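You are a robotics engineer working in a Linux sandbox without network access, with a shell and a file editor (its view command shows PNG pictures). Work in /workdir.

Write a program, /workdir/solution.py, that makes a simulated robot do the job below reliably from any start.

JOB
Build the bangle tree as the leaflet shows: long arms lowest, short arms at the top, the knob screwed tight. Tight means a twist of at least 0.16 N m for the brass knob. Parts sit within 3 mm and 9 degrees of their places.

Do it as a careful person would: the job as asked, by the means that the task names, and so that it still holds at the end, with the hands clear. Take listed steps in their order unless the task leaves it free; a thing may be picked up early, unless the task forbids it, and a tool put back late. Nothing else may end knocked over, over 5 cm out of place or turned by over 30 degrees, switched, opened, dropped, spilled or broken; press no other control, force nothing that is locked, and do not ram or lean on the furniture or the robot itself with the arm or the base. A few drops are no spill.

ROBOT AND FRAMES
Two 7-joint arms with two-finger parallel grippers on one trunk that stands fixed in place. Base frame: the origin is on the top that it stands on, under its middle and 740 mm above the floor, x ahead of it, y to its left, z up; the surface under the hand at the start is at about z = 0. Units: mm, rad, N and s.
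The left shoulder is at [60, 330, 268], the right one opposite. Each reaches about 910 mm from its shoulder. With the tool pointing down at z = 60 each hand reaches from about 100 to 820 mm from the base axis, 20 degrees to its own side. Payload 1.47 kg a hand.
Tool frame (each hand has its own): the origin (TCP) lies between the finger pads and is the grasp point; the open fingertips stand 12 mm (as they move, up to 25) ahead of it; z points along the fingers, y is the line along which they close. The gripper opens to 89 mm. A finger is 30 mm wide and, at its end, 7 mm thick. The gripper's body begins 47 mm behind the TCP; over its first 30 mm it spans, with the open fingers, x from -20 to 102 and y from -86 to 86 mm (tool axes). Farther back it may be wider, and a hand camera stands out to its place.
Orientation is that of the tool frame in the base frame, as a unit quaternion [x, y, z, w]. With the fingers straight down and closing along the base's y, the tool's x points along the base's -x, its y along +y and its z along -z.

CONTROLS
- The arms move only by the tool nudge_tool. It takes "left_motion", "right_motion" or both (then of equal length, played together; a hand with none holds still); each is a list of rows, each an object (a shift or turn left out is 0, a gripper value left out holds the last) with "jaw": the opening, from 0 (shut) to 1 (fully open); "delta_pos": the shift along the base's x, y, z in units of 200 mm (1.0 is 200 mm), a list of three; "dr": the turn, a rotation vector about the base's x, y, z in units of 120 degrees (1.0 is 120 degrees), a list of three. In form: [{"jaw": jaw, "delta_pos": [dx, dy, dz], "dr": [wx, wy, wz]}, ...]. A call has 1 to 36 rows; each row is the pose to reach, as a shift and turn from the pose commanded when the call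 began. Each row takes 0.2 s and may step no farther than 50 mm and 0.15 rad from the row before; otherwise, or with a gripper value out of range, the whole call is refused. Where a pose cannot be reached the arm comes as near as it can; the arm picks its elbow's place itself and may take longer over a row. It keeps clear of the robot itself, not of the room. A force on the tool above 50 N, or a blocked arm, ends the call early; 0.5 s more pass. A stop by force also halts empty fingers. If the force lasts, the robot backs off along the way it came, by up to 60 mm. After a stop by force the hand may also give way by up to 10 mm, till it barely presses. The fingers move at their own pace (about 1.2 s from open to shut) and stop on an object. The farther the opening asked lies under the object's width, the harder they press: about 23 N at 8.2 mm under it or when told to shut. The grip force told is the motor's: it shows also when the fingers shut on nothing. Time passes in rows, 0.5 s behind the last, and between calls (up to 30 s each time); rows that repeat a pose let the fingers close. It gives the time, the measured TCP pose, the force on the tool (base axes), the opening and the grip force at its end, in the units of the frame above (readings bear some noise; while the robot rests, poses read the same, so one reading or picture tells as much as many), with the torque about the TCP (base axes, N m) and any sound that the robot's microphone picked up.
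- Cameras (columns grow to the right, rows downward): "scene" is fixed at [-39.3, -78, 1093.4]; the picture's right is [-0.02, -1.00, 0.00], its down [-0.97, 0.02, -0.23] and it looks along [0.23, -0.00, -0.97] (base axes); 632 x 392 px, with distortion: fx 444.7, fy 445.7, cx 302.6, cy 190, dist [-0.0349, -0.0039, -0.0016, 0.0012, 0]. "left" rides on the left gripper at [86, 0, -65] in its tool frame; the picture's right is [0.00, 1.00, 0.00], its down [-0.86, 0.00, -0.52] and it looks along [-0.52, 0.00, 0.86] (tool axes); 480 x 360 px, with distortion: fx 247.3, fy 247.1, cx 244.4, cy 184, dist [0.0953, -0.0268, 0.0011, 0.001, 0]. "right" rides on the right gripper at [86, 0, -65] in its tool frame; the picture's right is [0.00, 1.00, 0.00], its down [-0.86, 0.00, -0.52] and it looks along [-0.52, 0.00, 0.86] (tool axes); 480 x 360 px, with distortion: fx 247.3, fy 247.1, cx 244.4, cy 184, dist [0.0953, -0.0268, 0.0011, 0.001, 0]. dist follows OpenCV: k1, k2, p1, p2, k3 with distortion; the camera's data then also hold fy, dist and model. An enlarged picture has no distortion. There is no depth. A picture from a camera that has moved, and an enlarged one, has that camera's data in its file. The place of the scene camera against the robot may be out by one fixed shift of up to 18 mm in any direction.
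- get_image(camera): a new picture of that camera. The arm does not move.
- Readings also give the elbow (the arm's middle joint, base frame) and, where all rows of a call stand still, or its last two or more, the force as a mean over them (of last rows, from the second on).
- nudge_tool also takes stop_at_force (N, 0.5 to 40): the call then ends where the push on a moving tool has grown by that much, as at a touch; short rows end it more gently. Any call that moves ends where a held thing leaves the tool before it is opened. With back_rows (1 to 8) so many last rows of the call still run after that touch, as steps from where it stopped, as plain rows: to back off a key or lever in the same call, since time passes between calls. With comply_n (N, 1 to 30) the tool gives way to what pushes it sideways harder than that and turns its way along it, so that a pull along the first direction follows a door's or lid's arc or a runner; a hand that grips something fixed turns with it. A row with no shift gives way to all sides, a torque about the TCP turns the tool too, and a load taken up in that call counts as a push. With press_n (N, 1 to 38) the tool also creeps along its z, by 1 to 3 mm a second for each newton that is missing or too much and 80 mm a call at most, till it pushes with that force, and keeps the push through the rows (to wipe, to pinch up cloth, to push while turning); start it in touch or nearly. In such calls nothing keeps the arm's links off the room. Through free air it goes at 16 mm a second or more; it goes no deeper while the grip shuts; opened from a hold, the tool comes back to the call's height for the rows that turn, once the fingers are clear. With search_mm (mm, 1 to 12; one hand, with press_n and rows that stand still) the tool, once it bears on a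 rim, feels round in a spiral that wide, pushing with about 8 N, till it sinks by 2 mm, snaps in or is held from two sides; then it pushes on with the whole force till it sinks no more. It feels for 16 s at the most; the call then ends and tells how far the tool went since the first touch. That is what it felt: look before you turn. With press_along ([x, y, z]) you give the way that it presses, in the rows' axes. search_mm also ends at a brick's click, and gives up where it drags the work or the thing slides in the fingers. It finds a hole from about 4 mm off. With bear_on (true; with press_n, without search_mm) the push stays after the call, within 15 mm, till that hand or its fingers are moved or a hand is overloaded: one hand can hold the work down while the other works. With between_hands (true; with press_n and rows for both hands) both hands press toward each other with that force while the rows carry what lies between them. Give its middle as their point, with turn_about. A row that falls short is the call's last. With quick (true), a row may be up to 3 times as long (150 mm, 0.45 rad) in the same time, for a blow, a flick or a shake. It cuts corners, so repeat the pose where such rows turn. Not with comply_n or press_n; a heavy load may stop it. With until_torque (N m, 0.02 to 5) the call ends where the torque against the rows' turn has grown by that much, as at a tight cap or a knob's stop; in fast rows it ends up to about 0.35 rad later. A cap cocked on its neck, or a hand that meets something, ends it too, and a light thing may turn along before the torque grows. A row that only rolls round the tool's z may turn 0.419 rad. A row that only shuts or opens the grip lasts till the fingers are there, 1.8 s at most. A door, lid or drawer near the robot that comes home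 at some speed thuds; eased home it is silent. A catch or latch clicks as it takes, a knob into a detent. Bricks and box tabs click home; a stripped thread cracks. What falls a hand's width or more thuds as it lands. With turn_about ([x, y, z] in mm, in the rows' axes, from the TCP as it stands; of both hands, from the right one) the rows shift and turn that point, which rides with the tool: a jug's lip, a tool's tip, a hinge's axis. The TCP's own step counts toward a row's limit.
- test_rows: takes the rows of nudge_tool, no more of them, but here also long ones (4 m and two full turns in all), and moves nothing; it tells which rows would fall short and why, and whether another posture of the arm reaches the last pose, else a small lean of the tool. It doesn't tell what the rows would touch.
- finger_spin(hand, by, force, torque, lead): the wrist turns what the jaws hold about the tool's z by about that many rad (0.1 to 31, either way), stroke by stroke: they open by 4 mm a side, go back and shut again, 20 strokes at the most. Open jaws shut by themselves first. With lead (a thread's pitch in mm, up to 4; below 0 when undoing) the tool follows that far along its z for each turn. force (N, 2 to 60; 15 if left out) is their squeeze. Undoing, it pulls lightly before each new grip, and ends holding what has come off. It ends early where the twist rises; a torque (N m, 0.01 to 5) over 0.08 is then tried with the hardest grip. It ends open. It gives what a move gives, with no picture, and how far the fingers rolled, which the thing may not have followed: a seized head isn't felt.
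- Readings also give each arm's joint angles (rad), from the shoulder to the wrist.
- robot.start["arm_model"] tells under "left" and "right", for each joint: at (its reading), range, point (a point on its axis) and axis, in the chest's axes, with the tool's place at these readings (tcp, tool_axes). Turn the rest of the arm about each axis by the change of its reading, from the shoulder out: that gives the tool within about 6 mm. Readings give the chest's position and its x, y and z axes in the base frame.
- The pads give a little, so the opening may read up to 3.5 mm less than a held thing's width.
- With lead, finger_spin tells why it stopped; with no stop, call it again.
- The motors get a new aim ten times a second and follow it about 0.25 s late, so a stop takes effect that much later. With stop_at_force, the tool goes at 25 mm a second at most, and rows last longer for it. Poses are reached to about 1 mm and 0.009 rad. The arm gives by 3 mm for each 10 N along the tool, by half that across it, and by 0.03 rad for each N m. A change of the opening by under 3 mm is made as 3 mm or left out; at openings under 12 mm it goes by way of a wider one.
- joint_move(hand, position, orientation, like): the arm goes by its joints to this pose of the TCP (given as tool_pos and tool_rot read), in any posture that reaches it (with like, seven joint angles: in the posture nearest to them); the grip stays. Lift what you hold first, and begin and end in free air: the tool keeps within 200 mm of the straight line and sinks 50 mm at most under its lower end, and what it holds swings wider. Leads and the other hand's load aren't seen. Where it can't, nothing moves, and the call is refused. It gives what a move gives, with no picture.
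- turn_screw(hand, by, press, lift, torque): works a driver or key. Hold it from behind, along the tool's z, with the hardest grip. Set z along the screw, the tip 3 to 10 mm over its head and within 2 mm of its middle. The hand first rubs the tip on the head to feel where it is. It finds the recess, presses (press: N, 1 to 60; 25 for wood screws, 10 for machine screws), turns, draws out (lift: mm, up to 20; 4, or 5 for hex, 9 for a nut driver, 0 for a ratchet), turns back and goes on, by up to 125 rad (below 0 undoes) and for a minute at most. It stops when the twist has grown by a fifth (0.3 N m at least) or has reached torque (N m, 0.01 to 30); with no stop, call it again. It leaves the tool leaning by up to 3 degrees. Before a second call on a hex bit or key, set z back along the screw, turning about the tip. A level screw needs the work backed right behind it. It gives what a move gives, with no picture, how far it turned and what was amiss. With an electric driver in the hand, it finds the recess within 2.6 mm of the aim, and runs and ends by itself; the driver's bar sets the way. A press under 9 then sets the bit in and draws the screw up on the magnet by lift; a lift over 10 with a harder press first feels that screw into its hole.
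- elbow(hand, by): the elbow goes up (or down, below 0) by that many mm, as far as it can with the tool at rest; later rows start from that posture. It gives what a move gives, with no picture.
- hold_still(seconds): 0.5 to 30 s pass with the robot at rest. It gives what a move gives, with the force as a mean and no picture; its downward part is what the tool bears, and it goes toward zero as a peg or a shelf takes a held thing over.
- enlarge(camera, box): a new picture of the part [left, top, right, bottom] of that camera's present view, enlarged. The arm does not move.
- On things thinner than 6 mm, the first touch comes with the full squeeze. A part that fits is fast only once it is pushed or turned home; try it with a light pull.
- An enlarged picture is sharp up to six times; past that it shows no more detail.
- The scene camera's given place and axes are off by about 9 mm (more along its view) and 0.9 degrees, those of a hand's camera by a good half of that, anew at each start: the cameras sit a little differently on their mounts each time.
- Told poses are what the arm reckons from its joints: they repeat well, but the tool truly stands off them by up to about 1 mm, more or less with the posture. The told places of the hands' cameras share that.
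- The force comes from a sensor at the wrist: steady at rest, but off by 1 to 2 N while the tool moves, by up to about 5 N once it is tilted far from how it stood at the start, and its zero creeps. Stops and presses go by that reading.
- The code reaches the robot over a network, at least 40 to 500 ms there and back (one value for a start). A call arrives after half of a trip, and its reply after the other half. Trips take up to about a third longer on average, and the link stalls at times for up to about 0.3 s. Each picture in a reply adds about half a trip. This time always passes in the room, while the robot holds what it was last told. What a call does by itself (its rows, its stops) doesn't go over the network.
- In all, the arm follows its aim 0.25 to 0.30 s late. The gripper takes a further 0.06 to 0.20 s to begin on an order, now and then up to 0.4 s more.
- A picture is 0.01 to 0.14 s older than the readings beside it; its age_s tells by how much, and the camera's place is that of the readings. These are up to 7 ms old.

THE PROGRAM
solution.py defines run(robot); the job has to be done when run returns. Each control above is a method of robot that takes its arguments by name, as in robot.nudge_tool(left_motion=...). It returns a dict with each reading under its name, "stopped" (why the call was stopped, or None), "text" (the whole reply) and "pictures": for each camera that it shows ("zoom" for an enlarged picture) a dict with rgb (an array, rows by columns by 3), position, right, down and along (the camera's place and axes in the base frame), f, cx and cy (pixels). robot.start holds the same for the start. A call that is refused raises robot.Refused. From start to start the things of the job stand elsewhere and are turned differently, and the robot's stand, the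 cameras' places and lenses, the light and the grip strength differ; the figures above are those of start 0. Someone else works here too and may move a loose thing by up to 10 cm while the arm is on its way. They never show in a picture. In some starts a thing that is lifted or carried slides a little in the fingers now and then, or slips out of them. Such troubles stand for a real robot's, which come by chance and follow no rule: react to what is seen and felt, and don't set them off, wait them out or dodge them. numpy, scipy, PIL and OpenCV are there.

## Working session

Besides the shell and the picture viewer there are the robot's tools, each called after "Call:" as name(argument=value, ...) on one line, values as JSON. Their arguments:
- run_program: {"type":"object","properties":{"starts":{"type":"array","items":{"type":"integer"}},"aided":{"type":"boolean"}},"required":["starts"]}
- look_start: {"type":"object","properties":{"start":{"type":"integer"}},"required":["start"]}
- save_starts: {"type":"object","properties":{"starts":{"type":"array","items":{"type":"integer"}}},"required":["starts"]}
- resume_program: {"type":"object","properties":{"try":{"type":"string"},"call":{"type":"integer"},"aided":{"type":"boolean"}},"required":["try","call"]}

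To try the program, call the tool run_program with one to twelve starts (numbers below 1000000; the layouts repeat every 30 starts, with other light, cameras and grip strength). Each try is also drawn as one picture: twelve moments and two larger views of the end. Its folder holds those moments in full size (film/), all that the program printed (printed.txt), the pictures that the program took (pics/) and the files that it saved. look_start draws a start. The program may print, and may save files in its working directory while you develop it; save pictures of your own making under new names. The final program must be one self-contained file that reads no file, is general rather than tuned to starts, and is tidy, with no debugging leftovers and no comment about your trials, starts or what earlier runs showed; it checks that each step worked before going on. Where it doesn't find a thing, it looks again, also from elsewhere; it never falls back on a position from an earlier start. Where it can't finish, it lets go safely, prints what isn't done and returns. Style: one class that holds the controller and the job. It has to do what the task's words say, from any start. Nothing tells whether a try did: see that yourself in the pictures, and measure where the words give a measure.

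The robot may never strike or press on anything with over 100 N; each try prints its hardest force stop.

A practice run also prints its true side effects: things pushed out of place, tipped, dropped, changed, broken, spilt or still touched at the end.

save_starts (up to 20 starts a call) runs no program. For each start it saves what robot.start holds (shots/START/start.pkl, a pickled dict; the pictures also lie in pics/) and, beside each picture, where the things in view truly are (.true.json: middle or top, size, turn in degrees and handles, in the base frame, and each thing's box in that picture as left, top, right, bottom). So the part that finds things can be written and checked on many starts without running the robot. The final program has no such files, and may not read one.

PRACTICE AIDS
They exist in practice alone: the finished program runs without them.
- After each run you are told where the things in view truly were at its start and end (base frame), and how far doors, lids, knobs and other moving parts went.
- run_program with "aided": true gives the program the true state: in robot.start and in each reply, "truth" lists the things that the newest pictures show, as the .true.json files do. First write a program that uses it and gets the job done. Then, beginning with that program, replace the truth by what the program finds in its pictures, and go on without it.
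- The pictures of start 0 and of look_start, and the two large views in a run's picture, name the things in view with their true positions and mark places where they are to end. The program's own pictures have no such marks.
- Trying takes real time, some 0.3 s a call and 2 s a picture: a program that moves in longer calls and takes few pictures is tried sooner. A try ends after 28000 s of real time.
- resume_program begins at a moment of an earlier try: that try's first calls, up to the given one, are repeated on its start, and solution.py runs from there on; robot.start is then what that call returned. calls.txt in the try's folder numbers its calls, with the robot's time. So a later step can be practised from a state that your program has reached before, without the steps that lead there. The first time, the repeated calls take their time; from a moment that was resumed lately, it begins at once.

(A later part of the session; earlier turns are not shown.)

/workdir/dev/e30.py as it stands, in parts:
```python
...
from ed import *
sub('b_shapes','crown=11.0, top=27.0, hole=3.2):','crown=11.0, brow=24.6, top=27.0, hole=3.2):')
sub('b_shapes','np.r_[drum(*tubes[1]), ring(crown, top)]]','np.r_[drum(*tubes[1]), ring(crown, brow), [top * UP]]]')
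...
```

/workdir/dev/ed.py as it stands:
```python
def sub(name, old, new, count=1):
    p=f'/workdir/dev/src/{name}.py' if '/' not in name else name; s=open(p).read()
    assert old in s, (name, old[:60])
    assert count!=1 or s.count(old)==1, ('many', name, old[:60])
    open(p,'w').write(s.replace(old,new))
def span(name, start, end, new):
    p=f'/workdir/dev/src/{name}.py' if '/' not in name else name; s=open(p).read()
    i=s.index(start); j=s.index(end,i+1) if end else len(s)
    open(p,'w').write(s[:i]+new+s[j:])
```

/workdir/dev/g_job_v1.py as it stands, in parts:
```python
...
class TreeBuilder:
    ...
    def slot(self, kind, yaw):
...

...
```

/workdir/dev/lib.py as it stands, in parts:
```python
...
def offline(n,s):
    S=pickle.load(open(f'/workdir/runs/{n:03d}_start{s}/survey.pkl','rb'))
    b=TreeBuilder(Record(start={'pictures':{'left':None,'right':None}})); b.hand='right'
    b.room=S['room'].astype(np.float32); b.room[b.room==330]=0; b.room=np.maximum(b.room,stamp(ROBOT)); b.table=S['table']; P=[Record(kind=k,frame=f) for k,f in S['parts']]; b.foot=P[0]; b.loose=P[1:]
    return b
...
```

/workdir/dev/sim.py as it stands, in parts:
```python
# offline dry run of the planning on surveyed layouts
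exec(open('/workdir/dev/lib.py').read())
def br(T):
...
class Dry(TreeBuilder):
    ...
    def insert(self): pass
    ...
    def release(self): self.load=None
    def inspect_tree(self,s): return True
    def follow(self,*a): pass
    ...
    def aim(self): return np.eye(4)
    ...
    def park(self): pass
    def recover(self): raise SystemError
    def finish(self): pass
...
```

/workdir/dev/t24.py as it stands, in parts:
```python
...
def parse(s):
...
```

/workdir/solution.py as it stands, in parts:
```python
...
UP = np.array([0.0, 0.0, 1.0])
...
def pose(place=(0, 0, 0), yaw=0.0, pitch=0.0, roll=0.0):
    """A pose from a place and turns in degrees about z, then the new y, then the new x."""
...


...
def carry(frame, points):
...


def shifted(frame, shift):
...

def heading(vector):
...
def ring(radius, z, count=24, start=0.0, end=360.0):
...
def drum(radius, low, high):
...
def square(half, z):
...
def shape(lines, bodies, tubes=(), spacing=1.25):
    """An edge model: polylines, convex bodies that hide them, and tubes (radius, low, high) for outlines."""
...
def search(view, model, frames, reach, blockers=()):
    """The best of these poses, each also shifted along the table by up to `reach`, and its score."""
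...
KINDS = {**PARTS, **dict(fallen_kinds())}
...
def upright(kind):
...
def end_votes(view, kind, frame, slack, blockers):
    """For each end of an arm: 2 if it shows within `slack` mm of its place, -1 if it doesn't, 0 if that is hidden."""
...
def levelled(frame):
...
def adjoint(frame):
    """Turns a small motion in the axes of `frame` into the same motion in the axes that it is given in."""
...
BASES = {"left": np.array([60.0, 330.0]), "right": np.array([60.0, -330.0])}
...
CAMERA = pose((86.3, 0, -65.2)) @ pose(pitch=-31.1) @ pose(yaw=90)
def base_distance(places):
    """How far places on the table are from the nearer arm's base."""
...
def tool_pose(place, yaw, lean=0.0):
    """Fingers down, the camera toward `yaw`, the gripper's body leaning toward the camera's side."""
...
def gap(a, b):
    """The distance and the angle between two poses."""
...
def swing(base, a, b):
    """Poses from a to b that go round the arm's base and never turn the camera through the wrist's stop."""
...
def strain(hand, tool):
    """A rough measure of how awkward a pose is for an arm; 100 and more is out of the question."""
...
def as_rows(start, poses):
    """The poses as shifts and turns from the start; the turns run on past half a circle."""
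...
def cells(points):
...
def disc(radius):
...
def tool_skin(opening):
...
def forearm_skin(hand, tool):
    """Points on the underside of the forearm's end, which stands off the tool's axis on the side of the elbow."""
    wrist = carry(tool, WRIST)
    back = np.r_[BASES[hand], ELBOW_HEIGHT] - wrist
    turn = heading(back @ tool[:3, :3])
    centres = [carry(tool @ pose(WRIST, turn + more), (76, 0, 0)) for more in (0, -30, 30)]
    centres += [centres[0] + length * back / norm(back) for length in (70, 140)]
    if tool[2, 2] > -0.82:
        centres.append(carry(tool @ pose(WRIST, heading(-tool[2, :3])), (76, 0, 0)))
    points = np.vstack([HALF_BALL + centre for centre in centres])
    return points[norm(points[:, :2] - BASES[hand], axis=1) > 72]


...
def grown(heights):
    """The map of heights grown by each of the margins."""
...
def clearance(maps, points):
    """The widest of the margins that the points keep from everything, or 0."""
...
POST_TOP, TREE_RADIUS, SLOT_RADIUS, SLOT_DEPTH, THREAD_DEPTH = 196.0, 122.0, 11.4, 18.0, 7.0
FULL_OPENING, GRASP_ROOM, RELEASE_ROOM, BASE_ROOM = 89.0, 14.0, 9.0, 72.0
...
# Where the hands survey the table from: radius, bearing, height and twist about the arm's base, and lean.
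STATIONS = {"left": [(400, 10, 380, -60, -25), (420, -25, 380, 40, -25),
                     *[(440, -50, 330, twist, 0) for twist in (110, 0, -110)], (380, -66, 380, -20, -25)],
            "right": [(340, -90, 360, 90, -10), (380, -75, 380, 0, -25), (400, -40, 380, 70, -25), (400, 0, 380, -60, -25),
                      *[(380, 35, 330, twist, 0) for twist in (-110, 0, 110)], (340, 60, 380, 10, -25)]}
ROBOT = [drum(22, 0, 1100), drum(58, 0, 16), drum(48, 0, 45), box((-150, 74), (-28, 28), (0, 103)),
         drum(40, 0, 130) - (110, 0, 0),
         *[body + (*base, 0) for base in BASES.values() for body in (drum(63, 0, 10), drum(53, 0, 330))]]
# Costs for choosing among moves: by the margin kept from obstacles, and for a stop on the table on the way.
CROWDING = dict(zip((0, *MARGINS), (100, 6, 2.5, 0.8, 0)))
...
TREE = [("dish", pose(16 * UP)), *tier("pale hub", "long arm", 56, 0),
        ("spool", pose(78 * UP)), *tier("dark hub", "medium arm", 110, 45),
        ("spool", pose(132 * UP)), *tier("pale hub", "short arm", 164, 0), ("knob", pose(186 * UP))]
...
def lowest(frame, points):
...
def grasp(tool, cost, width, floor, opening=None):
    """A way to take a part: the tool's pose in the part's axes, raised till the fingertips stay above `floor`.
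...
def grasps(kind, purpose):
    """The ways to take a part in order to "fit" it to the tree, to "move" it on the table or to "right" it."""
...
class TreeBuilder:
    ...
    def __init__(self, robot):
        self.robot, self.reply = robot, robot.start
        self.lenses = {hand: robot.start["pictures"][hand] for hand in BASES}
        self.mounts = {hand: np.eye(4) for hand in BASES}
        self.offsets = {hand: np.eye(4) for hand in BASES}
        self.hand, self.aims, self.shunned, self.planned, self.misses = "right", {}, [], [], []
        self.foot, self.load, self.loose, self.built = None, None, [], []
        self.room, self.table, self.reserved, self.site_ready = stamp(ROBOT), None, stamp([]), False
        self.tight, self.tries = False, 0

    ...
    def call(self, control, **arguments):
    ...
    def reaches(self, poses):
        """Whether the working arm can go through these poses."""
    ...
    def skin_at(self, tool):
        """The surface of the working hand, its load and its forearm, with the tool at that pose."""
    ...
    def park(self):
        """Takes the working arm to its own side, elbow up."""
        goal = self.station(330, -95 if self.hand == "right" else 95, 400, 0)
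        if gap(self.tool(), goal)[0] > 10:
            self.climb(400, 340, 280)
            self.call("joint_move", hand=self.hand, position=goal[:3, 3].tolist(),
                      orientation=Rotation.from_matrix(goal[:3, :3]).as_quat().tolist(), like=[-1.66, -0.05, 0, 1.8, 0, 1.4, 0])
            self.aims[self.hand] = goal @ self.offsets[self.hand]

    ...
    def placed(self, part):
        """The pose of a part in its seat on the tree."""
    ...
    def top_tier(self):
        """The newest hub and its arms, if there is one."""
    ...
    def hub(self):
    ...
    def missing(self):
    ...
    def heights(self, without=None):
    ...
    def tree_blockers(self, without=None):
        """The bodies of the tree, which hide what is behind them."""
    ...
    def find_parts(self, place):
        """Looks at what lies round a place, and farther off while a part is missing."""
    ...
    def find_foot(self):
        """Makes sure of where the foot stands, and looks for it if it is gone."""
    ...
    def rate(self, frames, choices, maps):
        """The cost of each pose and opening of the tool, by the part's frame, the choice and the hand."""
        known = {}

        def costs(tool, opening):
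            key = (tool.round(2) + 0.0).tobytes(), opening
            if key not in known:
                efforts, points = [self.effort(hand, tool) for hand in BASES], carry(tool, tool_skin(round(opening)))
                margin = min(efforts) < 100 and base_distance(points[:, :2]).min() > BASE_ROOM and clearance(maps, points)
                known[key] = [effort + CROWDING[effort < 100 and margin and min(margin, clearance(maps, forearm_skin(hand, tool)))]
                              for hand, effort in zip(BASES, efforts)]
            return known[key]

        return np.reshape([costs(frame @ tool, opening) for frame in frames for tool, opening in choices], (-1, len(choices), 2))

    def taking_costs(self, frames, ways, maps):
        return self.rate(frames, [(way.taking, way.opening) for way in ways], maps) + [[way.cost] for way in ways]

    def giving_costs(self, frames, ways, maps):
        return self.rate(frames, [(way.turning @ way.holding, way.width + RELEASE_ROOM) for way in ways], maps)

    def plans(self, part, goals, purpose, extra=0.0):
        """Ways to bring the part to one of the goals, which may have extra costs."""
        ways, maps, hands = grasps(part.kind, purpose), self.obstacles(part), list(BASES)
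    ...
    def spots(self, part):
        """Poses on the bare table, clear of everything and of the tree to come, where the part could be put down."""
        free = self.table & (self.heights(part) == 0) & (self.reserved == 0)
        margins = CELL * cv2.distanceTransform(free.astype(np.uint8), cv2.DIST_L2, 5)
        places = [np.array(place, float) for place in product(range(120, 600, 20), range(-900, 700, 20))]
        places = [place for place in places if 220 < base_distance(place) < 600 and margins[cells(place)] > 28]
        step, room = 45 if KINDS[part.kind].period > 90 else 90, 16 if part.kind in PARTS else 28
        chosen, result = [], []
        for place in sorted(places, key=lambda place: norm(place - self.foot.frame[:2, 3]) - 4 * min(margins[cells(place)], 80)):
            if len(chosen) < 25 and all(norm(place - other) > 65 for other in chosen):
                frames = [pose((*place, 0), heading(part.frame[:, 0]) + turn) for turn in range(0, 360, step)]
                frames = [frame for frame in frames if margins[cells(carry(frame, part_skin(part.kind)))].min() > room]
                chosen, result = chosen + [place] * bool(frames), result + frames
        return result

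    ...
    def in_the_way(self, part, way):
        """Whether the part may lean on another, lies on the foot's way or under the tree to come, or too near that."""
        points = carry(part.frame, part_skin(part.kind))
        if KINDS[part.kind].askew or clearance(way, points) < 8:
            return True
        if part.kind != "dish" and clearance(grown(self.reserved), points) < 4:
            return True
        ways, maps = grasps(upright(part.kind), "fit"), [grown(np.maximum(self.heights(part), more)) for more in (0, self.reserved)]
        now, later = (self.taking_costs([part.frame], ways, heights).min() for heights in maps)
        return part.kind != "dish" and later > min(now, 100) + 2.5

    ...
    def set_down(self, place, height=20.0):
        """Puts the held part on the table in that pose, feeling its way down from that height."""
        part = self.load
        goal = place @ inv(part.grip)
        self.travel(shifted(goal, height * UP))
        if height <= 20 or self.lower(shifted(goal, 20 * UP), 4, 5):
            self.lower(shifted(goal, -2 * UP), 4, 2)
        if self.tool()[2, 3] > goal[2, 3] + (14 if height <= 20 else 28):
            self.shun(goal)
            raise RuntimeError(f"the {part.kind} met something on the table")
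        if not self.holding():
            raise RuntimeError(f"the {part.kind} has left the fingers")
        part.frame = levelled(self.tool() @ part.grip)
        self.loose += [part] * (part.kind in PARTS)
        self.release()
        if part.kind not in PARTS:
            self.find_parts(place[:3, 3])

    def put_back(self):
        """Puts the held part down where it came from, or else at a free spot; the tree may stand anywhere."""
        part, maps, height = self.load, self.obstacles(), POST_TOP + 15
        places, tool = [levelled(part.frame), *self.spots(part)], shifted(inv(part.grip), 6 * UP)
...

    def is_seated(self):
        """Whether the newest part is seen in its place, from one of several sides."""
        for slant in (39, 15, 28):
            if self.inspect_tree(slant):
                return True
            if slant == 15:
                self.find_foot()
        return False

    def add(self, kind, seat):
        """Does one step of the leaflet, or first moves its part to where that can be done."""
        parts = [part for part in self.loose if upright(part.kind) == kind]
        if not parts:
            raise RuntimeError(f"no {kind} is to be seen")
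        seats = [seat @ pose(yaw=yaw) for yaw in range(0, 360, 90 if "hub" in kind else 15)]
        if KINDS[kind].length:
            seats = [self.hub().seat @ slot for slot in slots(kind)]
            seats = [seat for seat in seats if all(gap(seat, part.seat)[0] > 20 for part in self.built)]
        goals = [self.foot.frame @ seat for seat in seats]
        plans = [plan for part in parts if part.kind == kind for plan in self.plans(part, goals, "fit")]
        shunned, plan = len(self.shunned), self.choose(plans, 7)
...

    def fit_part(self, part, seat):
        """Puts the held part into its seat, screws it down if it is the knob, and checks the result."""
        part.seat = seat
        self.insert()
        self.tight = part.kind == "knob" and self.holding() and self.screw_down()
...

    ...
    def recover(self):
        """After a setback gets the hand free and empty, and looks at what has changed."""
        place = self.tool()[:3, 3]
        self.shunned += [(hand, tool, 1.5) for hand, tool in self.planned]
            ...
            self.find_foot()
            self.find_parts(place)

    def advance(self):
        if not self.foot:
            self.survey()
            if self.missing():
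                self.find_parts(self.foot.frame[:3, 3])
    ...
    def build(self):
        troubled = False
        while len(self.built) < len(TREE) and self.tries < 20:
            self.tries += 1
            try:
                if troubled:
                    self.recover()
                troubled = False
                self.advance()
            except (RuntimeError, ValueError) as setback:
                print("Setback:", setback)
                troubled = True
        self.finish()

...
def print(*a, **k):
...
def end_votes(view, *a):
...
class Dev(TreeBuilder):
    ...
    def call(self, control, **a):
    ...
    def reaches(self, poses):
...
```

```bash
cd /workdir; cat dev/mk.sh; dev/mk.sh final; awk 'length>120{print FILENAME":"FNR": "length}' dev/src/*.py | wc -l; awk 'length>120{print FNR":"$0}' dev/src/[a-f]*.py; python3 - <<'E'
import ast,re,collections
s=open('/workdir/solution.py').read(); t=ast.parse(s)
names=collections.Counter(re.findall(r'[A-Za-z_]\w*',s))
for n in ast.walk(t):
    if isinstance(n,ast.FunctionDef):
        if names[n.name]<2: print('unused fn',n.name)
        loads={x.id for x in ast.walk(n) if isinstance(x,ast.Name) and isinstance(x.ctx,ast.Load)}
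        for x in ast.walk(n):
            if isinstance(x,ast.Name) and isinstance(x.ctx,ast.Store) and x.id not in loads and x.id!='_': print('unused var',n.name,x.id)
        for a in n.args.args:
            if a.arg not in loads and a.arg!='self': print('unused arg',n.name,a.arg)
for n in t.body:
    if isinstance(n,ast.Assign):
        for x in ast.walk(n.targets[0]):
            if isinstance(x,ast.Name) and names[x.id]<2: print('unused const',x.id)
E
```

```text
#!/bin/bash
cd /workdir; cat dev/src/*.py > solution.py
if [ "$1" != final ]; then cat dev/wrap.py >> solution.py; [ -n "$1" ] && cat "$1" >> solution.py; fi
python3 -c "import ast;ast.parse(open('/workdir/solution.py').read())"
36
91:    lines = [ring(rim, low, 128), ring(rim, edge, 128), ring(inside, edge, 128), ring(boss, brim, 64), ring(hole, top, 48)]
97:    lines = [ring(rim, 0, 96), ring(rim, flange, 96), ring(body, flange, 64), ring(body, shoulder, 64), ring(hole, 0, 16)]
106:    bodies = [np.r_[square(half, low), square(half, shoulder), square(stud, stud_low - 1)], drum(stud, shoulder, stud_high)]
132:    """Whether the part's colour is there with that share of wood around it; a spool's bore is dark, a hub's back plain."""
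254:            slopes.append(root @ (slot[j] - adjoint(inv(seen.frame) @ view.frame) @ (slot[hands.index(view.hand)] + slot[i])))
83:        rows.append({"delta_pos": ((goal[:3, 3] - start[:3, 3]) / 200).tolist(), "dr": (last / np.radians(120)).tolist()})
73:    knee_y, knee_z = (np.interp(opening, (8, 27, 58, 89), values) for values in ((56, 64, 76, 87), (-38, -43, -54, -69)))
88:HALF_BALL = np.vstack([ring(56 * np.sin(angle), -56 * np.cos(angle), int(36 * np.sin(angle)) + 1) for angle in np.arange(9) / 5.1])
unused fn __init__
```

```bash
cd /workdir; awk 'length>120{print FNR":"$0}' dev/src/g_job.py
```

```text
9:            "right": [(340, -90, 360, 90, -10), (380, -75, 380, 0, -25), (400, -40, 380, 70, -25), (400, 0, 380, -60, -25),
23:    return [pose(yaw=yaw) @ pose((SLOT_RADIUS + KINDS[kind].length / 2, 0, 22 - SLOT_DEPTH)) for yaw in range(0, 360, 90)]
116:            ways = [grasp(tool_pose(about.shape.middle, yaw, lean) @ pose(12 * UP), abs(lean) / 30, about.width, about.floor)
127:        part, hand = lowest(turn, about.shape.corners), lowest(turn @ way.taking, tool_skin(round(way.width + RELEASE_ROOM)))
180:            return "fall short" not in self.robot.test_rows(**{self.hand + "_motion": as_rows(self.aim(), poses)})["text"]
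235:            legs = [swing(BASES[self.hand], a, b) for a, b in zip(stops, stops[1:]) if a is stops[1] or gap(a, b)[0] > 1]
268:                      orientation=Rotation.from_matrix(goal[:3, :3]).as_quat().tolist(), like=[-1.66, -0.05, 0, 1.8, 0, 1.4, 0])
331:            camera = Record(frame=self.tool() @ CAMERA @ self.mounts[self.hand], f=lens["f"], centre=(lens["cx"], lens["cy"]))
335:        picture = self.robot.enlarge(camera=self.hand, box=np.r_[middle - half, middle + half].tolist())["pictures"]["zoom"]
341:        return Record(rgb=picture["rgb"], f=picture["f"], centre=np.array([picture["cx"], picture["cy"]]), hand=self.hand,
342:                      frame=told @ self.mounts[self.hand], tool=self.tool(), fields={}, blockers=[(fingers, self.tool())])
373:        """Pictures from above a place, turned so that the fingers hide different parts, then from all over the table."""
424:        """What may be a missing part: a known shape, or else, with no merit, a patch of colour that nothing explains."""
486:        frame, _ = search(view if self.top_tier() else close, model, [frame @ pose(yaw=turn) for turn in range(-44, 45, 2)], 2)
507:        guesses = [search(view, about.shape, [levelled(part.frame) @ pose(height * UP, turn) for turn in turns], reach)[0]
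537:        if min(sum(end_votes(view, part.kind, view.tool @ part.grip, slack, self.tree_blockers()) for view in views)) < 0:
544:            model, target, blockers = KINDS[self.hub().kind].shape, self.placed(self.hub()), self.tree_blockers(self.hub())
551:            self.follow([next((stop for stop in stops if clearance(maps, self.skin_at(stop)) and self.reaches([stop])), stops[-1])])
598:        near = [(bad, cost) for other, bad, cost in self.shunned if other == hand and norm(tool[:2, 3] - bad[:2, 3]) < 15]
612:                margin = min(efforts) < 100 and base_distance(points[:, :2]).min() > BASE_ROOM and clearance(maps, points)
613:                known[key] = [effort + CROWDING[effort < 100 and margin and min(margin, clearance(maps, forearm_skin(hand, tool)))]
617:        return np.reshape([costs(frame @ tool, opening) for frame in frames for tool, opening in choices], (-1, len(choices), 2))
643:        for place in sorted(places, key=lambda place: norm(place - self.foot.frame[:2, 3]) - 4 * min(margins[cells(place)], 80)):
658:        return self.plans(part, spots, "right", fitting) + self.plans(part, spots, "move", righting + fitting.min(initial=100) + 6)
691:        costs = (np.maximum(0, 335 - radii) / 14) ** 2 + (np.maximum(0, radii - 480) / 30) ** 2 + (np.maximum(0, 175 - margins) / 16) ** 2
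695:            costs += 100 * (lengths > 0) * (cv2.erode((self.table & (self.room == 0)).astype(np.uint8), disc(40))[cells(stops)] == 0)
712:        ways, maps = grasps(upright(part.kind), "fit"), [grown(np.maximum(self.heights(part), more)) for more in (0, self.reserved)]
823:        giving = [strain(hand, tool_pose((*site[:2, 3], 150), heading(site[:2, 3] - base))) for hand, base in BASES.items()]
```

```bash
cd /workdir; for s in 10 17 21 22 23 24 25 26 27 28; do grep " finge " runs/031_start$s/log.txt | tail -1 | sed 's/ \+/ /g; s/F \[.*e [0-9]* //' | cut -c1-330; done; grep " finge " runs/032_start9/log.txt | sed 's/ \+/ /g' | cut -c1-400; grep -hi -E "sound|heard|crack|thud" runs/031*/log.txt | sed 's/.*e [0-9]* //' | cut -c1-100 | sort | uniq -c
```

```text
 t1547.0 r finge 0 [361.8 -53.3 217.3|-107.1 0.5 179.9] fingers rolled: 2.566|strokes: 3|stopped: the twist at the wrist rose to the torque asked for
 t1348.1 r finge 0 [308.0 -129.3 217.4|59.3 0.3 -179.9] fingers rolled: 4.294|strokes: 4|stopped: the twist at the wrist rose to the torque asked for
 t1572.7 r finge 0 [329.7 -94.4 217.1|11.1 0.4 179.8] fingers rolled: 3.194|strokes: 4|stopped: the twist at the wrist rose to the torque asked for
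 t1478.7 r finge 0 [353.9 -489.7 217.1|18.6 -0.8 180.0] fingers rolled: 3.857|strokes: 4|stopped: the twist at the wrist rose to the torque asked for
 t1827.0 r finge 0 [296.5 -131.2 217.2|-116.0 0.7 180.0] fingers rolled: 2.496|strokes: 3|stopped: the twist at the wrist rose to the torque asked for
 t1397.9 r finge 0 [291.1 -569.9 218.4|171.7 -0.1 -179.8] fingers rolled: 2.531|strokes: 3|stopped: the twist at the wrist rose to the torque asked for
 t2055.3 r finge 0 [345.8 -112.5 217.3|-3.8 -0.2 -179.8] fingers rolled: 3.194|strokes: 4|stopped: the twist at the wrist rose to the torque asked for
 t1516.9 r finge 0 [364.2 -195.4 216.9|-8.3 0.4 -179.6] fingers rolled: 3.194|strokes: 4|stopped: the twist at the wrist rose to the torque asked for
 t1721.6 r finge 0 [360.9 -469.4 216.8|-175.2 0.4 -179.7] fingers rolled: 2.548|strokes: 3|stopped: the twist at the wrist rose to the torque asked for
 t1570.4 l finge 0 [274.9 -38.0 218.0|-100.8 0.4 179.7] fingers rolled: 3.176|strokes: 4|stopped: the twist at the wrist rose to the torque asked for
 t1678.2 r finge 0 [345.5 -165.3 220.3|-129.9 0.3 179.8] F [-1. -0.6 -0.2] M -0.14 o 44.5 j3 0.7 j7 2.4 e 525 fingers rolled: 17.977|strokes: 7
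 t1741.7 r finge 0 [345.5 -165.0 218.0|-169.8 0.1 179.6] F [-0.9 -0.7 -0.5] M -0.13 o 42.5 j3 0.8 j7 3.0 e 515 fingers rolled: 16.406|strokes: 6
 t1775.9 r finge 0 [346.4 -163.8 217.6|-6.2 -0.0 -179.6] F [-0.9 -0.6 -0.3] M 0.13 o 42.5 j3 0.3 j7 0.5 e 550 fingers rolled: 3.194|strokes: 4|stopped: the twist at the wrist rose to the torque asked for
```

```bash
cd /workdir; cp -r dev/src dev/src_033; python3 - <<'E'
import sys; sys.path.insert(0,'/workdir/dev')
from ed import *
sub('b_shapes','''    lines = [ring(rim, low, 128), ring(rim, edge, 128), ring(inside, edge, 128), ring(boss, brim, 64), ring(hole, top, 48)]
''','''    lines = [ring(rim, low, 128), ring(rim, edge, 128), ring(inside, edge, 128), ring(boss, brim, 64),
             ring(hole, top, 48)]
''')
sub('b_shapes','''    lines = [ring(rim, 0, 96), ring(rim, flange, 96), ring(body, flange, 64), ring(body, shoulder, 64), ring(hole, 0, 16)]
''','''    lines = [ring(rim, 0, 96), ring(rim, flange, 96), ring(body, flange, 64), ring(body, shoulder, 64),
             ring(hole, 0, 16)]
''')
sub('b_shapes','''    bodies = [np.r_[square(half, low), square(half, shoulder), square(stud, stud_low - 1)], drum(stud, shoulder, stud_high)]
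    return shape(lines, bodies, [(stud, stud_low, stud_high)])
''','''    shaft = np.r_[square(half, low), square(half, shoulder), square(stud, stud_low - 1)]
    return shape(lines, [shaft, drum(stud, shoulder, stud_high)], [(stud, stud_low, stud_high)])
''')
sub('d_find','''    """Whether the part's colour is there with that share of wood around it; a spool's bore is dark, a hub's back plain."""
''','''    """Whether the part's colour is there, with that share of wood around it.

    A spool must also have a dark bore, and a hub that is upside down a plain back.
    """
''')
sub('d_find','''            slopes.append(root @ (slot[j] - adjoint(inv(seen.frame) @ view.frame) @ (slot[hands.index(view.hand)] + slot[i])))
''','''            camera = adjoint(inv(seen.frame) @ view.frame) @ (slot[hands.index(view.hand)] + slot[i])
            slopes.append(root @ (slot[j] - camera))
''')
sub('e_paths','''        rows.append({"delta_pos": ((goal[:3, 3] - start[:3, 3]) / 200).tolist(), "dr": (last / np.radians(120)).tolist()})
''','''        shift = goal[:3, 3] - start[:3, 3]
        rows.append({"delta_pos": (shift / 200).tolist(), "dr": (last / np.radians(120)).tolist()})
''')
sub('f_room','''    knee_y, knee_z = (np.interp(opening, (8, 27, 58, 89), values) for values in ((56, 64, 76, 87), (-38, -43, -54, -69)))
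''','''    knee_y = np.interp(opening, (8, 27, 58, 89), (56, 64, 76, 87))
    knee_z = np.interp(opening, (8, 27, 58, 89), (-38, -43, -54, -69))
''')
sub('f_room','''int(36 * np.sin(angle)) + 1) for angle in np.arange(9) / 5.1])''','''int(36 * np.sin(angle)) + 1)
                       for angle in np.arange(9) / 5.1])''')
sub('f_room','''    """Points on the underside of the forearm's end, which stands off the tool's axis on the side of the elbow."""
''','''    """Points on the underside of the forearm's end, which stands off the tool's axis on the side of the elbow.

    Those over the arm's own base are left out, as the robot keeps clear of itself.
    """
''')
G='g_job'
span(G,'STATIONS = {','ROBOT = [','''STATIONS = {
    "left": [(400, 10, 380, -60, -25), (420, -25, 380, 40, -25),
             *[(440, -50, 330, twist, 0) for twist in (110, 0, -110)], (380, -66, 380, -20, -25)],
    "right": [(340, -90, 360, 90, -10), (380, -75, 380, 0, -25), (400, -40, 380, 70, -25), (400, 0, 380, -60, -25),
              *[(380, 35, 330, twist, 0) for twist in (-110, 0, 110)], (340, 60, 380, 10, -25)],
}
PARKED_JOINTS = [-1.66, -0.05, 0, 1.8, 0, 1.4, 0]
''')
sub(G,'''    return [pose(yaw=yaw) @ pose((SLOT_RADIUS + KINDS[kind].length / 2, 0, 22 - SLOT_DEPTH)) for yaw in range(0, 360, 90)]
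''','''    first = pose((SLOT_RADIUS + KINDS[kind].length / 2, 0, 22 - SLOT_DEPTH))
    return [pose(yaw=yaw) @ first for yaw in range(0, 360, 90)]
''')
sub(G,'''            ways = [grasp(tool_pose(about.shape.middle, yaw, lean) @ pose(12 * UP), abs(lean) / 30, about.width, about.floor)
                    for yaw, lean in product(yaws, (-58, -40, -20, 0, 20, 40))]
''','''            ways = [grasp(tool_pose(about.shape.middle, yaw, lean) @ pose(12 * UP), abs(lean) / 30, about.width,
                          about.floor) for yaw, lean in product(yaws, (-58, -40, -20, 0, 20, 40))]
''')
sub(G,'''        part, hand = lowest(turn, about.shape.corners), lowest(turn @ way.taking, tool_skin(round(way.width + RELEASE_ROOM)))
''','''        part = lowest(turn, about.shape.corners)
        hand = lowest(turn @ way.taking, tool_skin(round(way.width + RELEASE_ROOM)))
''')
sub(G,'''            return "fall short" not in self.robot.test_rows(**{self.hand + "_motion": as_rows(self.aim(), poses)})["text"]
''','''            answer = self.robot.test_rows(**{self.hand + "_motion": as_rows(self.aim(), poses)})
            return "fall short" not in answer["text"]
''')
sub(G,'''            legs = [swing(BASES[self.hand], a, b) for a, b in zip(stops, stops[1:]) if a is stops[1] or gap(a, b)[0] > 1]
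''','''            legs = [swing(BASES[self.hand], a, b) for a, b in zip(stops, stops[1:])
                    if a is stops[1] or gap(a, b)[0] > 1]
''')
sub(G,'''            self.call("joint_move", hand=self.hand, position=goal[:3, 3].tolist(),
                      orientation=Rotation.from_matrix(goal[:3, :3]).as_quat().tolist(), like=[-1.66, -0.05, 0, 1.8, 0, 1.4, 0])
''','''            self.call("joint_move", hand=self.hand, position=goal[:3, 3].tolist(),
                      orientation=Rotation.from_matrix(goal[:3, :3]).as_quat().tolist(), like=PARKED_JOINTS)
''')
sub(G,'''            camera = Record(frame=self.tool() @ CAMERA @ self.mounts[self.hand], f=lens["f"], centre=(lens["cx"], lens["cy"]))
''','''            camera = Record(frame=self.tool() @ CAMERA @ self.mounts[self.hand], f=lens["f"],
                            centre=(lens["cx"], lens["cy"]))
''')
sub(G,'''        picture = self.robot.enlarge(camera=self.hand, box=np.r_[middle - half, middle + half].tolist())["pictures"]["zoom"]
''','''        window = np.r_[middle - half, middle + half].tolist()
        picture = self.robot.enlarge(camera=self.hand, box=window)["pictures"]["zoom"]
''')
sub(G,'''        return Record(rgb=picture["rgb"], f=picture["f"], centre=np.array([picture["cx"], picture["cy"]]), hand=self.hand,
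                      frame=told @ self.mounts[self.hand], tool=self.tool(), fields={}, blockers=[(fingers, self.tool())])
''','''        return Record(rgb=picture["rgb"], f=picture["f"], centre=np.array([picture["cx"], picture["cy"]]),
                      frame=told @ self.mounts[self.hand], hand=self.hand, tool=self.tool(), fields={},
                      blockers=[(fingers, self.tool())])
''')
sub(G,'''"""Pictures from above a place, turned so that the fingers hide different parts, then from all over the table."""''',
'''"""Pictures from above a place, turned so that the fingers hide different parts, then of the whole table."""''')
sub(G,'''"""What may be a missing part: a known shape, or else, with no merit, a patch of colour that nothing explains."""''',
'''"""What may be a missing part: a known shape or, with no merit, a patch of colour that nothing explains."""''')
sub(G,'''        frame, _ = search(view if self.top_tier() else close, model, [frame @ pose(yaw=turn) for turn in range(-44, 45, 2)], 2)
''','''        turned = [frame @ pose(yaw=turn) for turn in range(-44, 45, 2)]
        frame, _ = search(view if self.top_tier() else close, model, turned, 2)
''')
sub(G,'''        guesses = [search(view, about.shape, [levelled(part.frame) @ pose(height * UP, turn) for turn in turns], reach)[0]
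                   for height, reach in ((-0.5, 6), (1.5, 6), (0.5, 14))]
''','''        turned = [levelled(part.frame) @ pose(yaw=turn) for turn in turns]
        guesses = [search(view, about.shape, [shifted(frame, height * UP) for frame in turned], reach)[0]
                   for height, reach in ((-0.5, 6), (1.5, 6), (0.5, 14))]
''')
sub(G,'''        if min(sum(end_votes(view, part.kind, view.tool @ part.grip, slack, self.tree_blockers()) for view in views)) < 0:
''','''        votes = sum(end_votes(view, part.kind, view.tool @ part.grip, slack, self.tree_blockers()) for view in views)
        if votes.min() < 0:
''')
sub(G,'''            model, target, blockers = KINDS[self.hub().kind].shape, self.placed(self.hub()), self.tree_blockers(self.hub())
            focus = model.corners
''','''            model, target = KINDS[self.hub().kind].shape, self.placed(self.hub())
            blockers, focus = self.tree_blockers(self.hub()), model.corners
''')
sub(G,'''            self.follow([next((stop for stop in stops if clearance(maps, self.skin_at(stop)) and self.reaches([stop])), stops[-1])])
''','''            free = (stop for stop in stops if clearance(maps, self.skin_at(stop)) and self.reaches([stop]))
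            self.follow([next(free, stops[-1])])
''')
sub(G,'''        near = [(bad, cost) for other, bad, cost in self.shunned if other == hand and norm(tool[:2, 3] - bad[:2, 3]) < 15]
        return sum(cost for bad, cost in near if gap(tool, bad)[1] < 0.2)
''','''        return sum(cost for other, bad, cost in self.shunned
                   if other == hand and norm(tool[:2, 3] - bad[:2, 3]) < 15 and gap(tool, bad)[1] < 0.2)
''')
span(G,'''        def costs(tool, opening):''','''    def taking_costs''','''        def costs(tool, opening):
            efforts = [self.effort(hand, tool) for hand in BASES]
            if min(efforts) >= 100:
                return [effort + CROWDING[0] for effort in efforts]
            points = carry(tool, tool_skin(round(opening)))
            margin = clearance(maps, points) if base_distance(points[:, :2]).min() > BASE_ROOM else 0
            margins = [min(margin, clearance(maps, forearm_skin(hand, tool))) if margin and effort < 100 else 0
                       for hand, effort in zip(BASES, efforts)]
            return [effort + CROWDING[margin] for effort, margin in zip(efforts, margins)]

        known, result = {}, []
        for frame, (tool, opening) in product(frames, choices):
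            key = ((frame @ tool).round(2) + 0.0).tobytes(), opening
            if key not in known:
                known[key] = costs(frame @ tool, opening)
            result.append(known[key])
        return np.reshape(result, (-1, len(choices), 2))

''')
sub(G,'''by the part's frame, the choice and the hand."""
        known = {}

''','''by the part's frame, the choice and the hand."""
''')
sub(G,'''        chosen, result = [], []
        for place in sorted(places, key=lambda place: norm(place - self.foot.frame[:2, 3]) - 4 * min(margins[cells(place)], 80)):
''','''        places.sort(key=lambda place: norm(place - self.foot.frame[:2, 3]) - 4 * min(margins[cells(place)], 80))
        chosen, result = [], []
        for place in places:
''')
sub(G,'''        return self.plans(part, spots, "right", fitting) + self.plans(part, spots, "move", righting + fitting.min(initial=100) + 6)
''','''        righting += fitting.min(initial=100) + 6
        return self.plans(part, spots, "right", fitting) + self.plans(part, spots, "move", righting)
''')
sub(G,'''        costs = (np.maximum(0, 335 - radii) / 14) ** 2 + (np.maximum(0, radii - 480) / 30) ** 2 + (np.maximum(0, 175 - margins) / 16) ** 2
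        costs += lengths / 60 + 6 * (lengths > 0) + 100 * (places[:, 0] < 200)
        for share in np.linspace(0.3, 1, 8):
            stops = here + share * (places - here)
            costs += 100 * (lengths > 0) * (cv2.erode((self.table & (self.room == 0)).astype(np.uint8), disc(40))[cells(stops)] == 0)
''','''        excesses = (335 - radii) / 14, (radii - 480) / 30, (175 - margins) / 16
        costs = sum(np.maximum(excess, 0) ** 2 for excess in excesses)
        costs += lengths / 60 + 6 * (lengths > 0) + 100 * (places[:, 0] < 200)
        passable = cv2.erode((self.table & (self.room == 0)).astype(np.uint8), disc(40))
        for share in np.linspace(0.3, 1, 8):
            costs += 100 * (lengths > 0) * (passable[cells(here + share * (places - here))] == 0)
''')
sub(G,'''        ways, maps = grasps(upright(part.kind), "fit"), [grown(np.maximum(self.heights(part), more)) for more in (0, self.reserved)]
''','''        ways = grasps(upright(part.kind), "fit")
        maps = [grown(np.maximum(self.heights(part), more)) for more in (0, self.reserved)]
''')
sub(G,'''        giving = [strain(hand, tool_pose((*site[:2, 3], 150), heading(site[:2, 3] - base))) for hand, base in BASES.items()]
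''','''        giving = [strain(hand, tool_pose((*site[:2, 3], 150), heading(site[:2, 3] - BASES[hand]))) for hand in BASES]
''')
sub(G,'''        """Whether the part may lean on another, lies on the foot's way or under the tree to come, or too near that."""
''','''        """Whether the part may lean on another, or lies on the foot's way, under the tree to come or too near it."""
''')
# the part that was last on its way to the tree
sub(G,'''        self.foot, self.load, self.loose, self.built = None, None, [], []
''','''        self.foot, self.load, self.pending, self.loose, self.built = None, None, None, [], []
''')
sub(G,'''        part.seat = seat
        self.insert()''','''        part.seat, self.pending = seat, part
        self.insert()''')
sub(G,'''        self.release()
        self.built.append(part)
        if not self.is_seated():
            self.built.pop()
            raise RuntimeError(f"the {part.kind} isn't in its place")
        self.tries = 0
''','''        self.release()
        if not self.confirm(part):
            raise RuntimeError(f"the {part.kind} isn't in its place")
''')
span(G,'''    def is_seated(self):''','''    def add(self''','''    def confirm(self, part):
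        """Counts the part as built if it is seen in its place, from one of several sides."""
        self.built.append(part)
        for slant in (39, 15, 28):
            with suppress(RuntimeError):
                if self.inspect_tree(slant):
                    self.pending, self.tries = None, 0
                    return True
                if slant == 15:
                    self.find_foot()
        self.built.pop()
        return False

''')
sub(G,'''            self.find_parts(place)

    def advance''','''            self.find_parts(place)
        if self.pending and self.pending.kind in self.missing():
            self.confirm(self.pending)
        self.pending = None

    def advance''')
sub(G,'''        """After a setback gets the hand free and empty, and looks at what has changed."""
''','''        """After a setback gets the hand free and empty, and looks at what has changed, last of all on the tree."""
''')
sub(G,'''        troubled = False
        while len(self.built) < len(TREE) and self.tries < 20:
            self.tries += 1
            try:
                if troubled:
                    self.recover()
                troubled = False
                self.advance()
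            except (RuntimeError, ValueError) as setback:
''','''        troubled = False
        while len(self.built) < len(TREE) and self.tries < 20:
            self.tries += 1
            try:
                if troubled:
                    self.recover()
                troubled = False
                if len(self.built) < len(TREE):
                    self.advance()
            except (RuntimeError, ValueError, LookupError, cv2.error, self.robot.Refused) as setback:
''')
E
dev/mk.sh final; awk 'length>120{print FNR":"$0}' solution.py; cd dev; sed -i 's/def recover(self): raise SystemError/def recover(self): raise SystemError/' sim.py; sed -i "s/b=TreeBuilder(Record(start={'pictures':{'left':None,'right':None}}))/b=TreeBuilder(Record(Refused=KeyError,start={'pictures':{'left':None,'right':None}}))/" lib.py; (python3 sim.py 31:9 27:16 27:3 29:1 28:2 28:18 > /tmp/s1.txt 2>&1 &  python3 sim.py 31:27 31:28 28:5 27:4 24:13 24:8 > /tmp/s2.txt 2>&1; wait); cut -c1-330 /tmp/s1.txt /tmp/s2.txt
```

```text
Traceback (most recent call last):
  File "/workdir/dev/sim.py", line 30, in <module>
    n,s=map(int,a.split(':')); o=offline(n,s); b=Dry.__new__(Dry); vars(b).update(vars(o)); b.out=[]; b.reply={h+'_joint angles':[0]*7 for h in BASES}; t=time.process_time()
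                                 ~~~~~~~^^^^^
  File "<string>", line 36, in offline
FileNotFoundError: [Errno 2] No such file or directory: '/workdir/runs/031_start9/survey.pkl'
27 19 cpu 78 rdi:2.3 rph:1.5 rla:1.6 rla:1.6 rla:3.2 r>la:6.6 rla:4.2 rsp:7.4 rdh:1.9 rma:1.2 rma:1.4 rma:2.4 rma:4.9 rsp:9.0 rph:2.3 rsa:1.7 rsa:2.0 rsa:6.5 r>sa:7.8 rsa:1.3 rkn:2.5
28 19 cpu 81 r>ma:2.8 rdi:2.1 rph:1.3 rla:2.6 rla:2.9 rla:6.0 lla:4.4 lsp:7.9 ldh:4.4 lma:1.4 lma:1.7 lma:1.9 lma:2.7 rsp:8.1 rph:4.0 rsa:3.2 lsa:4.1 lsa:4.7 lsa:7.1 rkn:6.8
5 19 cpu 80 rdi:1.5 rph:1.4 rla:2.1 lla:3.1 l>la:5.0 lla:2.4 l>la:5.3 lla:2.7 rsp:9.0 rdh:2.0 lma:2.7 lma:1.9 lma:2.1 lma:3.0 rsp:10.2 rph:3.2 lsa:3.7 lsa:3.8 lsa:6.2 l>sa:8.8 lsa:2.1 lkn:3.5
4 19 cpu 52 rdi:2.2 rph:1.6 rla:2.7 lla:3.1 lla:2.8 lla:6.7 lsp:7.2 rdh:3.7 lma:2.7 lma:1.4 lma:4.0 lma:5.2 rsp:8.3 lph:4.4 lsa:1.6 lsa:1.9 lsa:5.2 l>sa:9.5 lsa:1.4 rkn:4.0
13 19 cpu 70 r>sp:2.8 r>sp:4.7 r>kn:2.6 r>fo:0.9 FOOT[342 -511 0|102 0 0] rdi:1.3 rph:1.5 rla:1.6 rla:1.6 rla:3.9 rla:5.1 rsp:7.5 r>dh:6.4 rdh:1.9 rma:1.2 rma:1.9 rma:2.1 rma:4.6 rsp:6.1 rph:2.7 rsa:1.4 rsa:2.0 rsa:2.9 rsa:3.4 rkn:2.5
8 19 cpu 36 r>sp:2.5 r>fo:0.9 FOOT[311 -551 0|4 0 0] rdi:2.7 rph:1.6 rla:1.8 rla:1.8 rla:3.9 rla:4.1 rsp:7.1 rdh:2.1 rma:1.2 rma:1.4 rma:3.7 rma:5.7 rsp:6.9 rph:1.7 rsa:1.7 rsa:3.5 rsa:4.1 rsa:6.2 rkn:2.8
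```

```bash
cd /workdir/dev; (python3 sim.py 25:9 27:16 27:3 > /tmp/s1.txt 2>&1 &  python3 sim.py 29:1 28:2 28:18 > /tmp/s2.txt 2>&1; wait); cut -c1-330 /tmp/s1.txt /tmp/s2.txt
```

```text
9 19 cpu 101 r>di:3.1 r>sp:3.3 r>fo:1.7 FOOT[347 -494 0|105 0 0] rdi:1.4 rph:1.3 rla:1.6 rla:1.6 rla:3.2 rla:6.4 rsp:7.1 rdh:2.2 rma:1.2 rma:3.7 r>ma:8.0 rma:1.4 r>ma:18.9 rma:1.5 rsp:6.0 rph:1.0 rsa:1.4 rsa:1.6 rsa:1.7 rsa:7.3 rkn:2.5
16 19 cpu 46 rdi:2.1 rph:1.3 rla:2.6 rla:2.8 rla:4.2 lla:4.9 rsp:8.6 rdh:2.8 rma:1.5 rma:1.8 lma:3.0 lma:1.9 rsp:11.0 rph:1.6 rsa:1.4 lsa:5.3 lsa:5.3 lsa:5.8 rkn:4.0
3 19 cpu 69 r>sp:2.9 r>dh:3.7 r>fo:1.5 FOOT[220 -625 0|-17 0 0] rdi:2.3 rph:1.5 rla:2.0 rla:3.9 rla:5.6 r>la:6.6 rla:3.3 rsp:7.1 rdh:2.3 rma:2.4 rma:2.9 rma:4.0 rma:4.0 rsp:6.9 rph:1.8 rsa:1.2 rsa:1.8 rsa:2.8 rsa:3.8 rkn:2.5
1 19 cpu 52 rdi:1.4 rph:1.3 rla:2.3 rla:2.7 rla:3.4 lla:3.1 rsp:8.6 rdh:1.9 rma:2.0 lma:2.7 lma:1.8 lma:7.0 lsp:8.0 lph:1.6 lsa:1.4 lsa:2.0 lsa:4.3 lsa:6.8 rkn:4.0
2 19 cpu 97 r>sp:4.9 r>ph:4.3 r>kn:4.5 l>sa:11.9 rdi:3.7 rph:1.3 rla:1.9 rla:2.4 rla:4.0 rla:5.8 rsp:7.1 rdh:1.9 rma:2.8 rma:4.1 rma:4.6 lma:6.5 rsp:10.9 rph:1.8 lsa:2.9 lsa:1.7 lsa:3.9 lsa:5.8 rkn:4.0
18 19 cpu 70 r>kn:5.6 rdi:2.1 rph:1.6 rla:1.6 rla:2.5 rla:3.1 rla:6.8 rsp:7.1 rdh:4.3 rma:1.2 rma:1.8 rma:2.7 rma:7.2 rsp:6.0 rph:2.1 rsa:1.3 rsa:2.1 rsa:2.4 r>sa:12.1 rsa:2.4 rkn:2.5
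```

```bash
cd /workdir; dev/mk.sh; cp -r dev/src dev/src_034; tail -3 solution.py
```

```text
    log("wall", round(time.time() - t), "cpu", round(time.process_time()), robot.wall)
def JOB(d):
    d.build()
```

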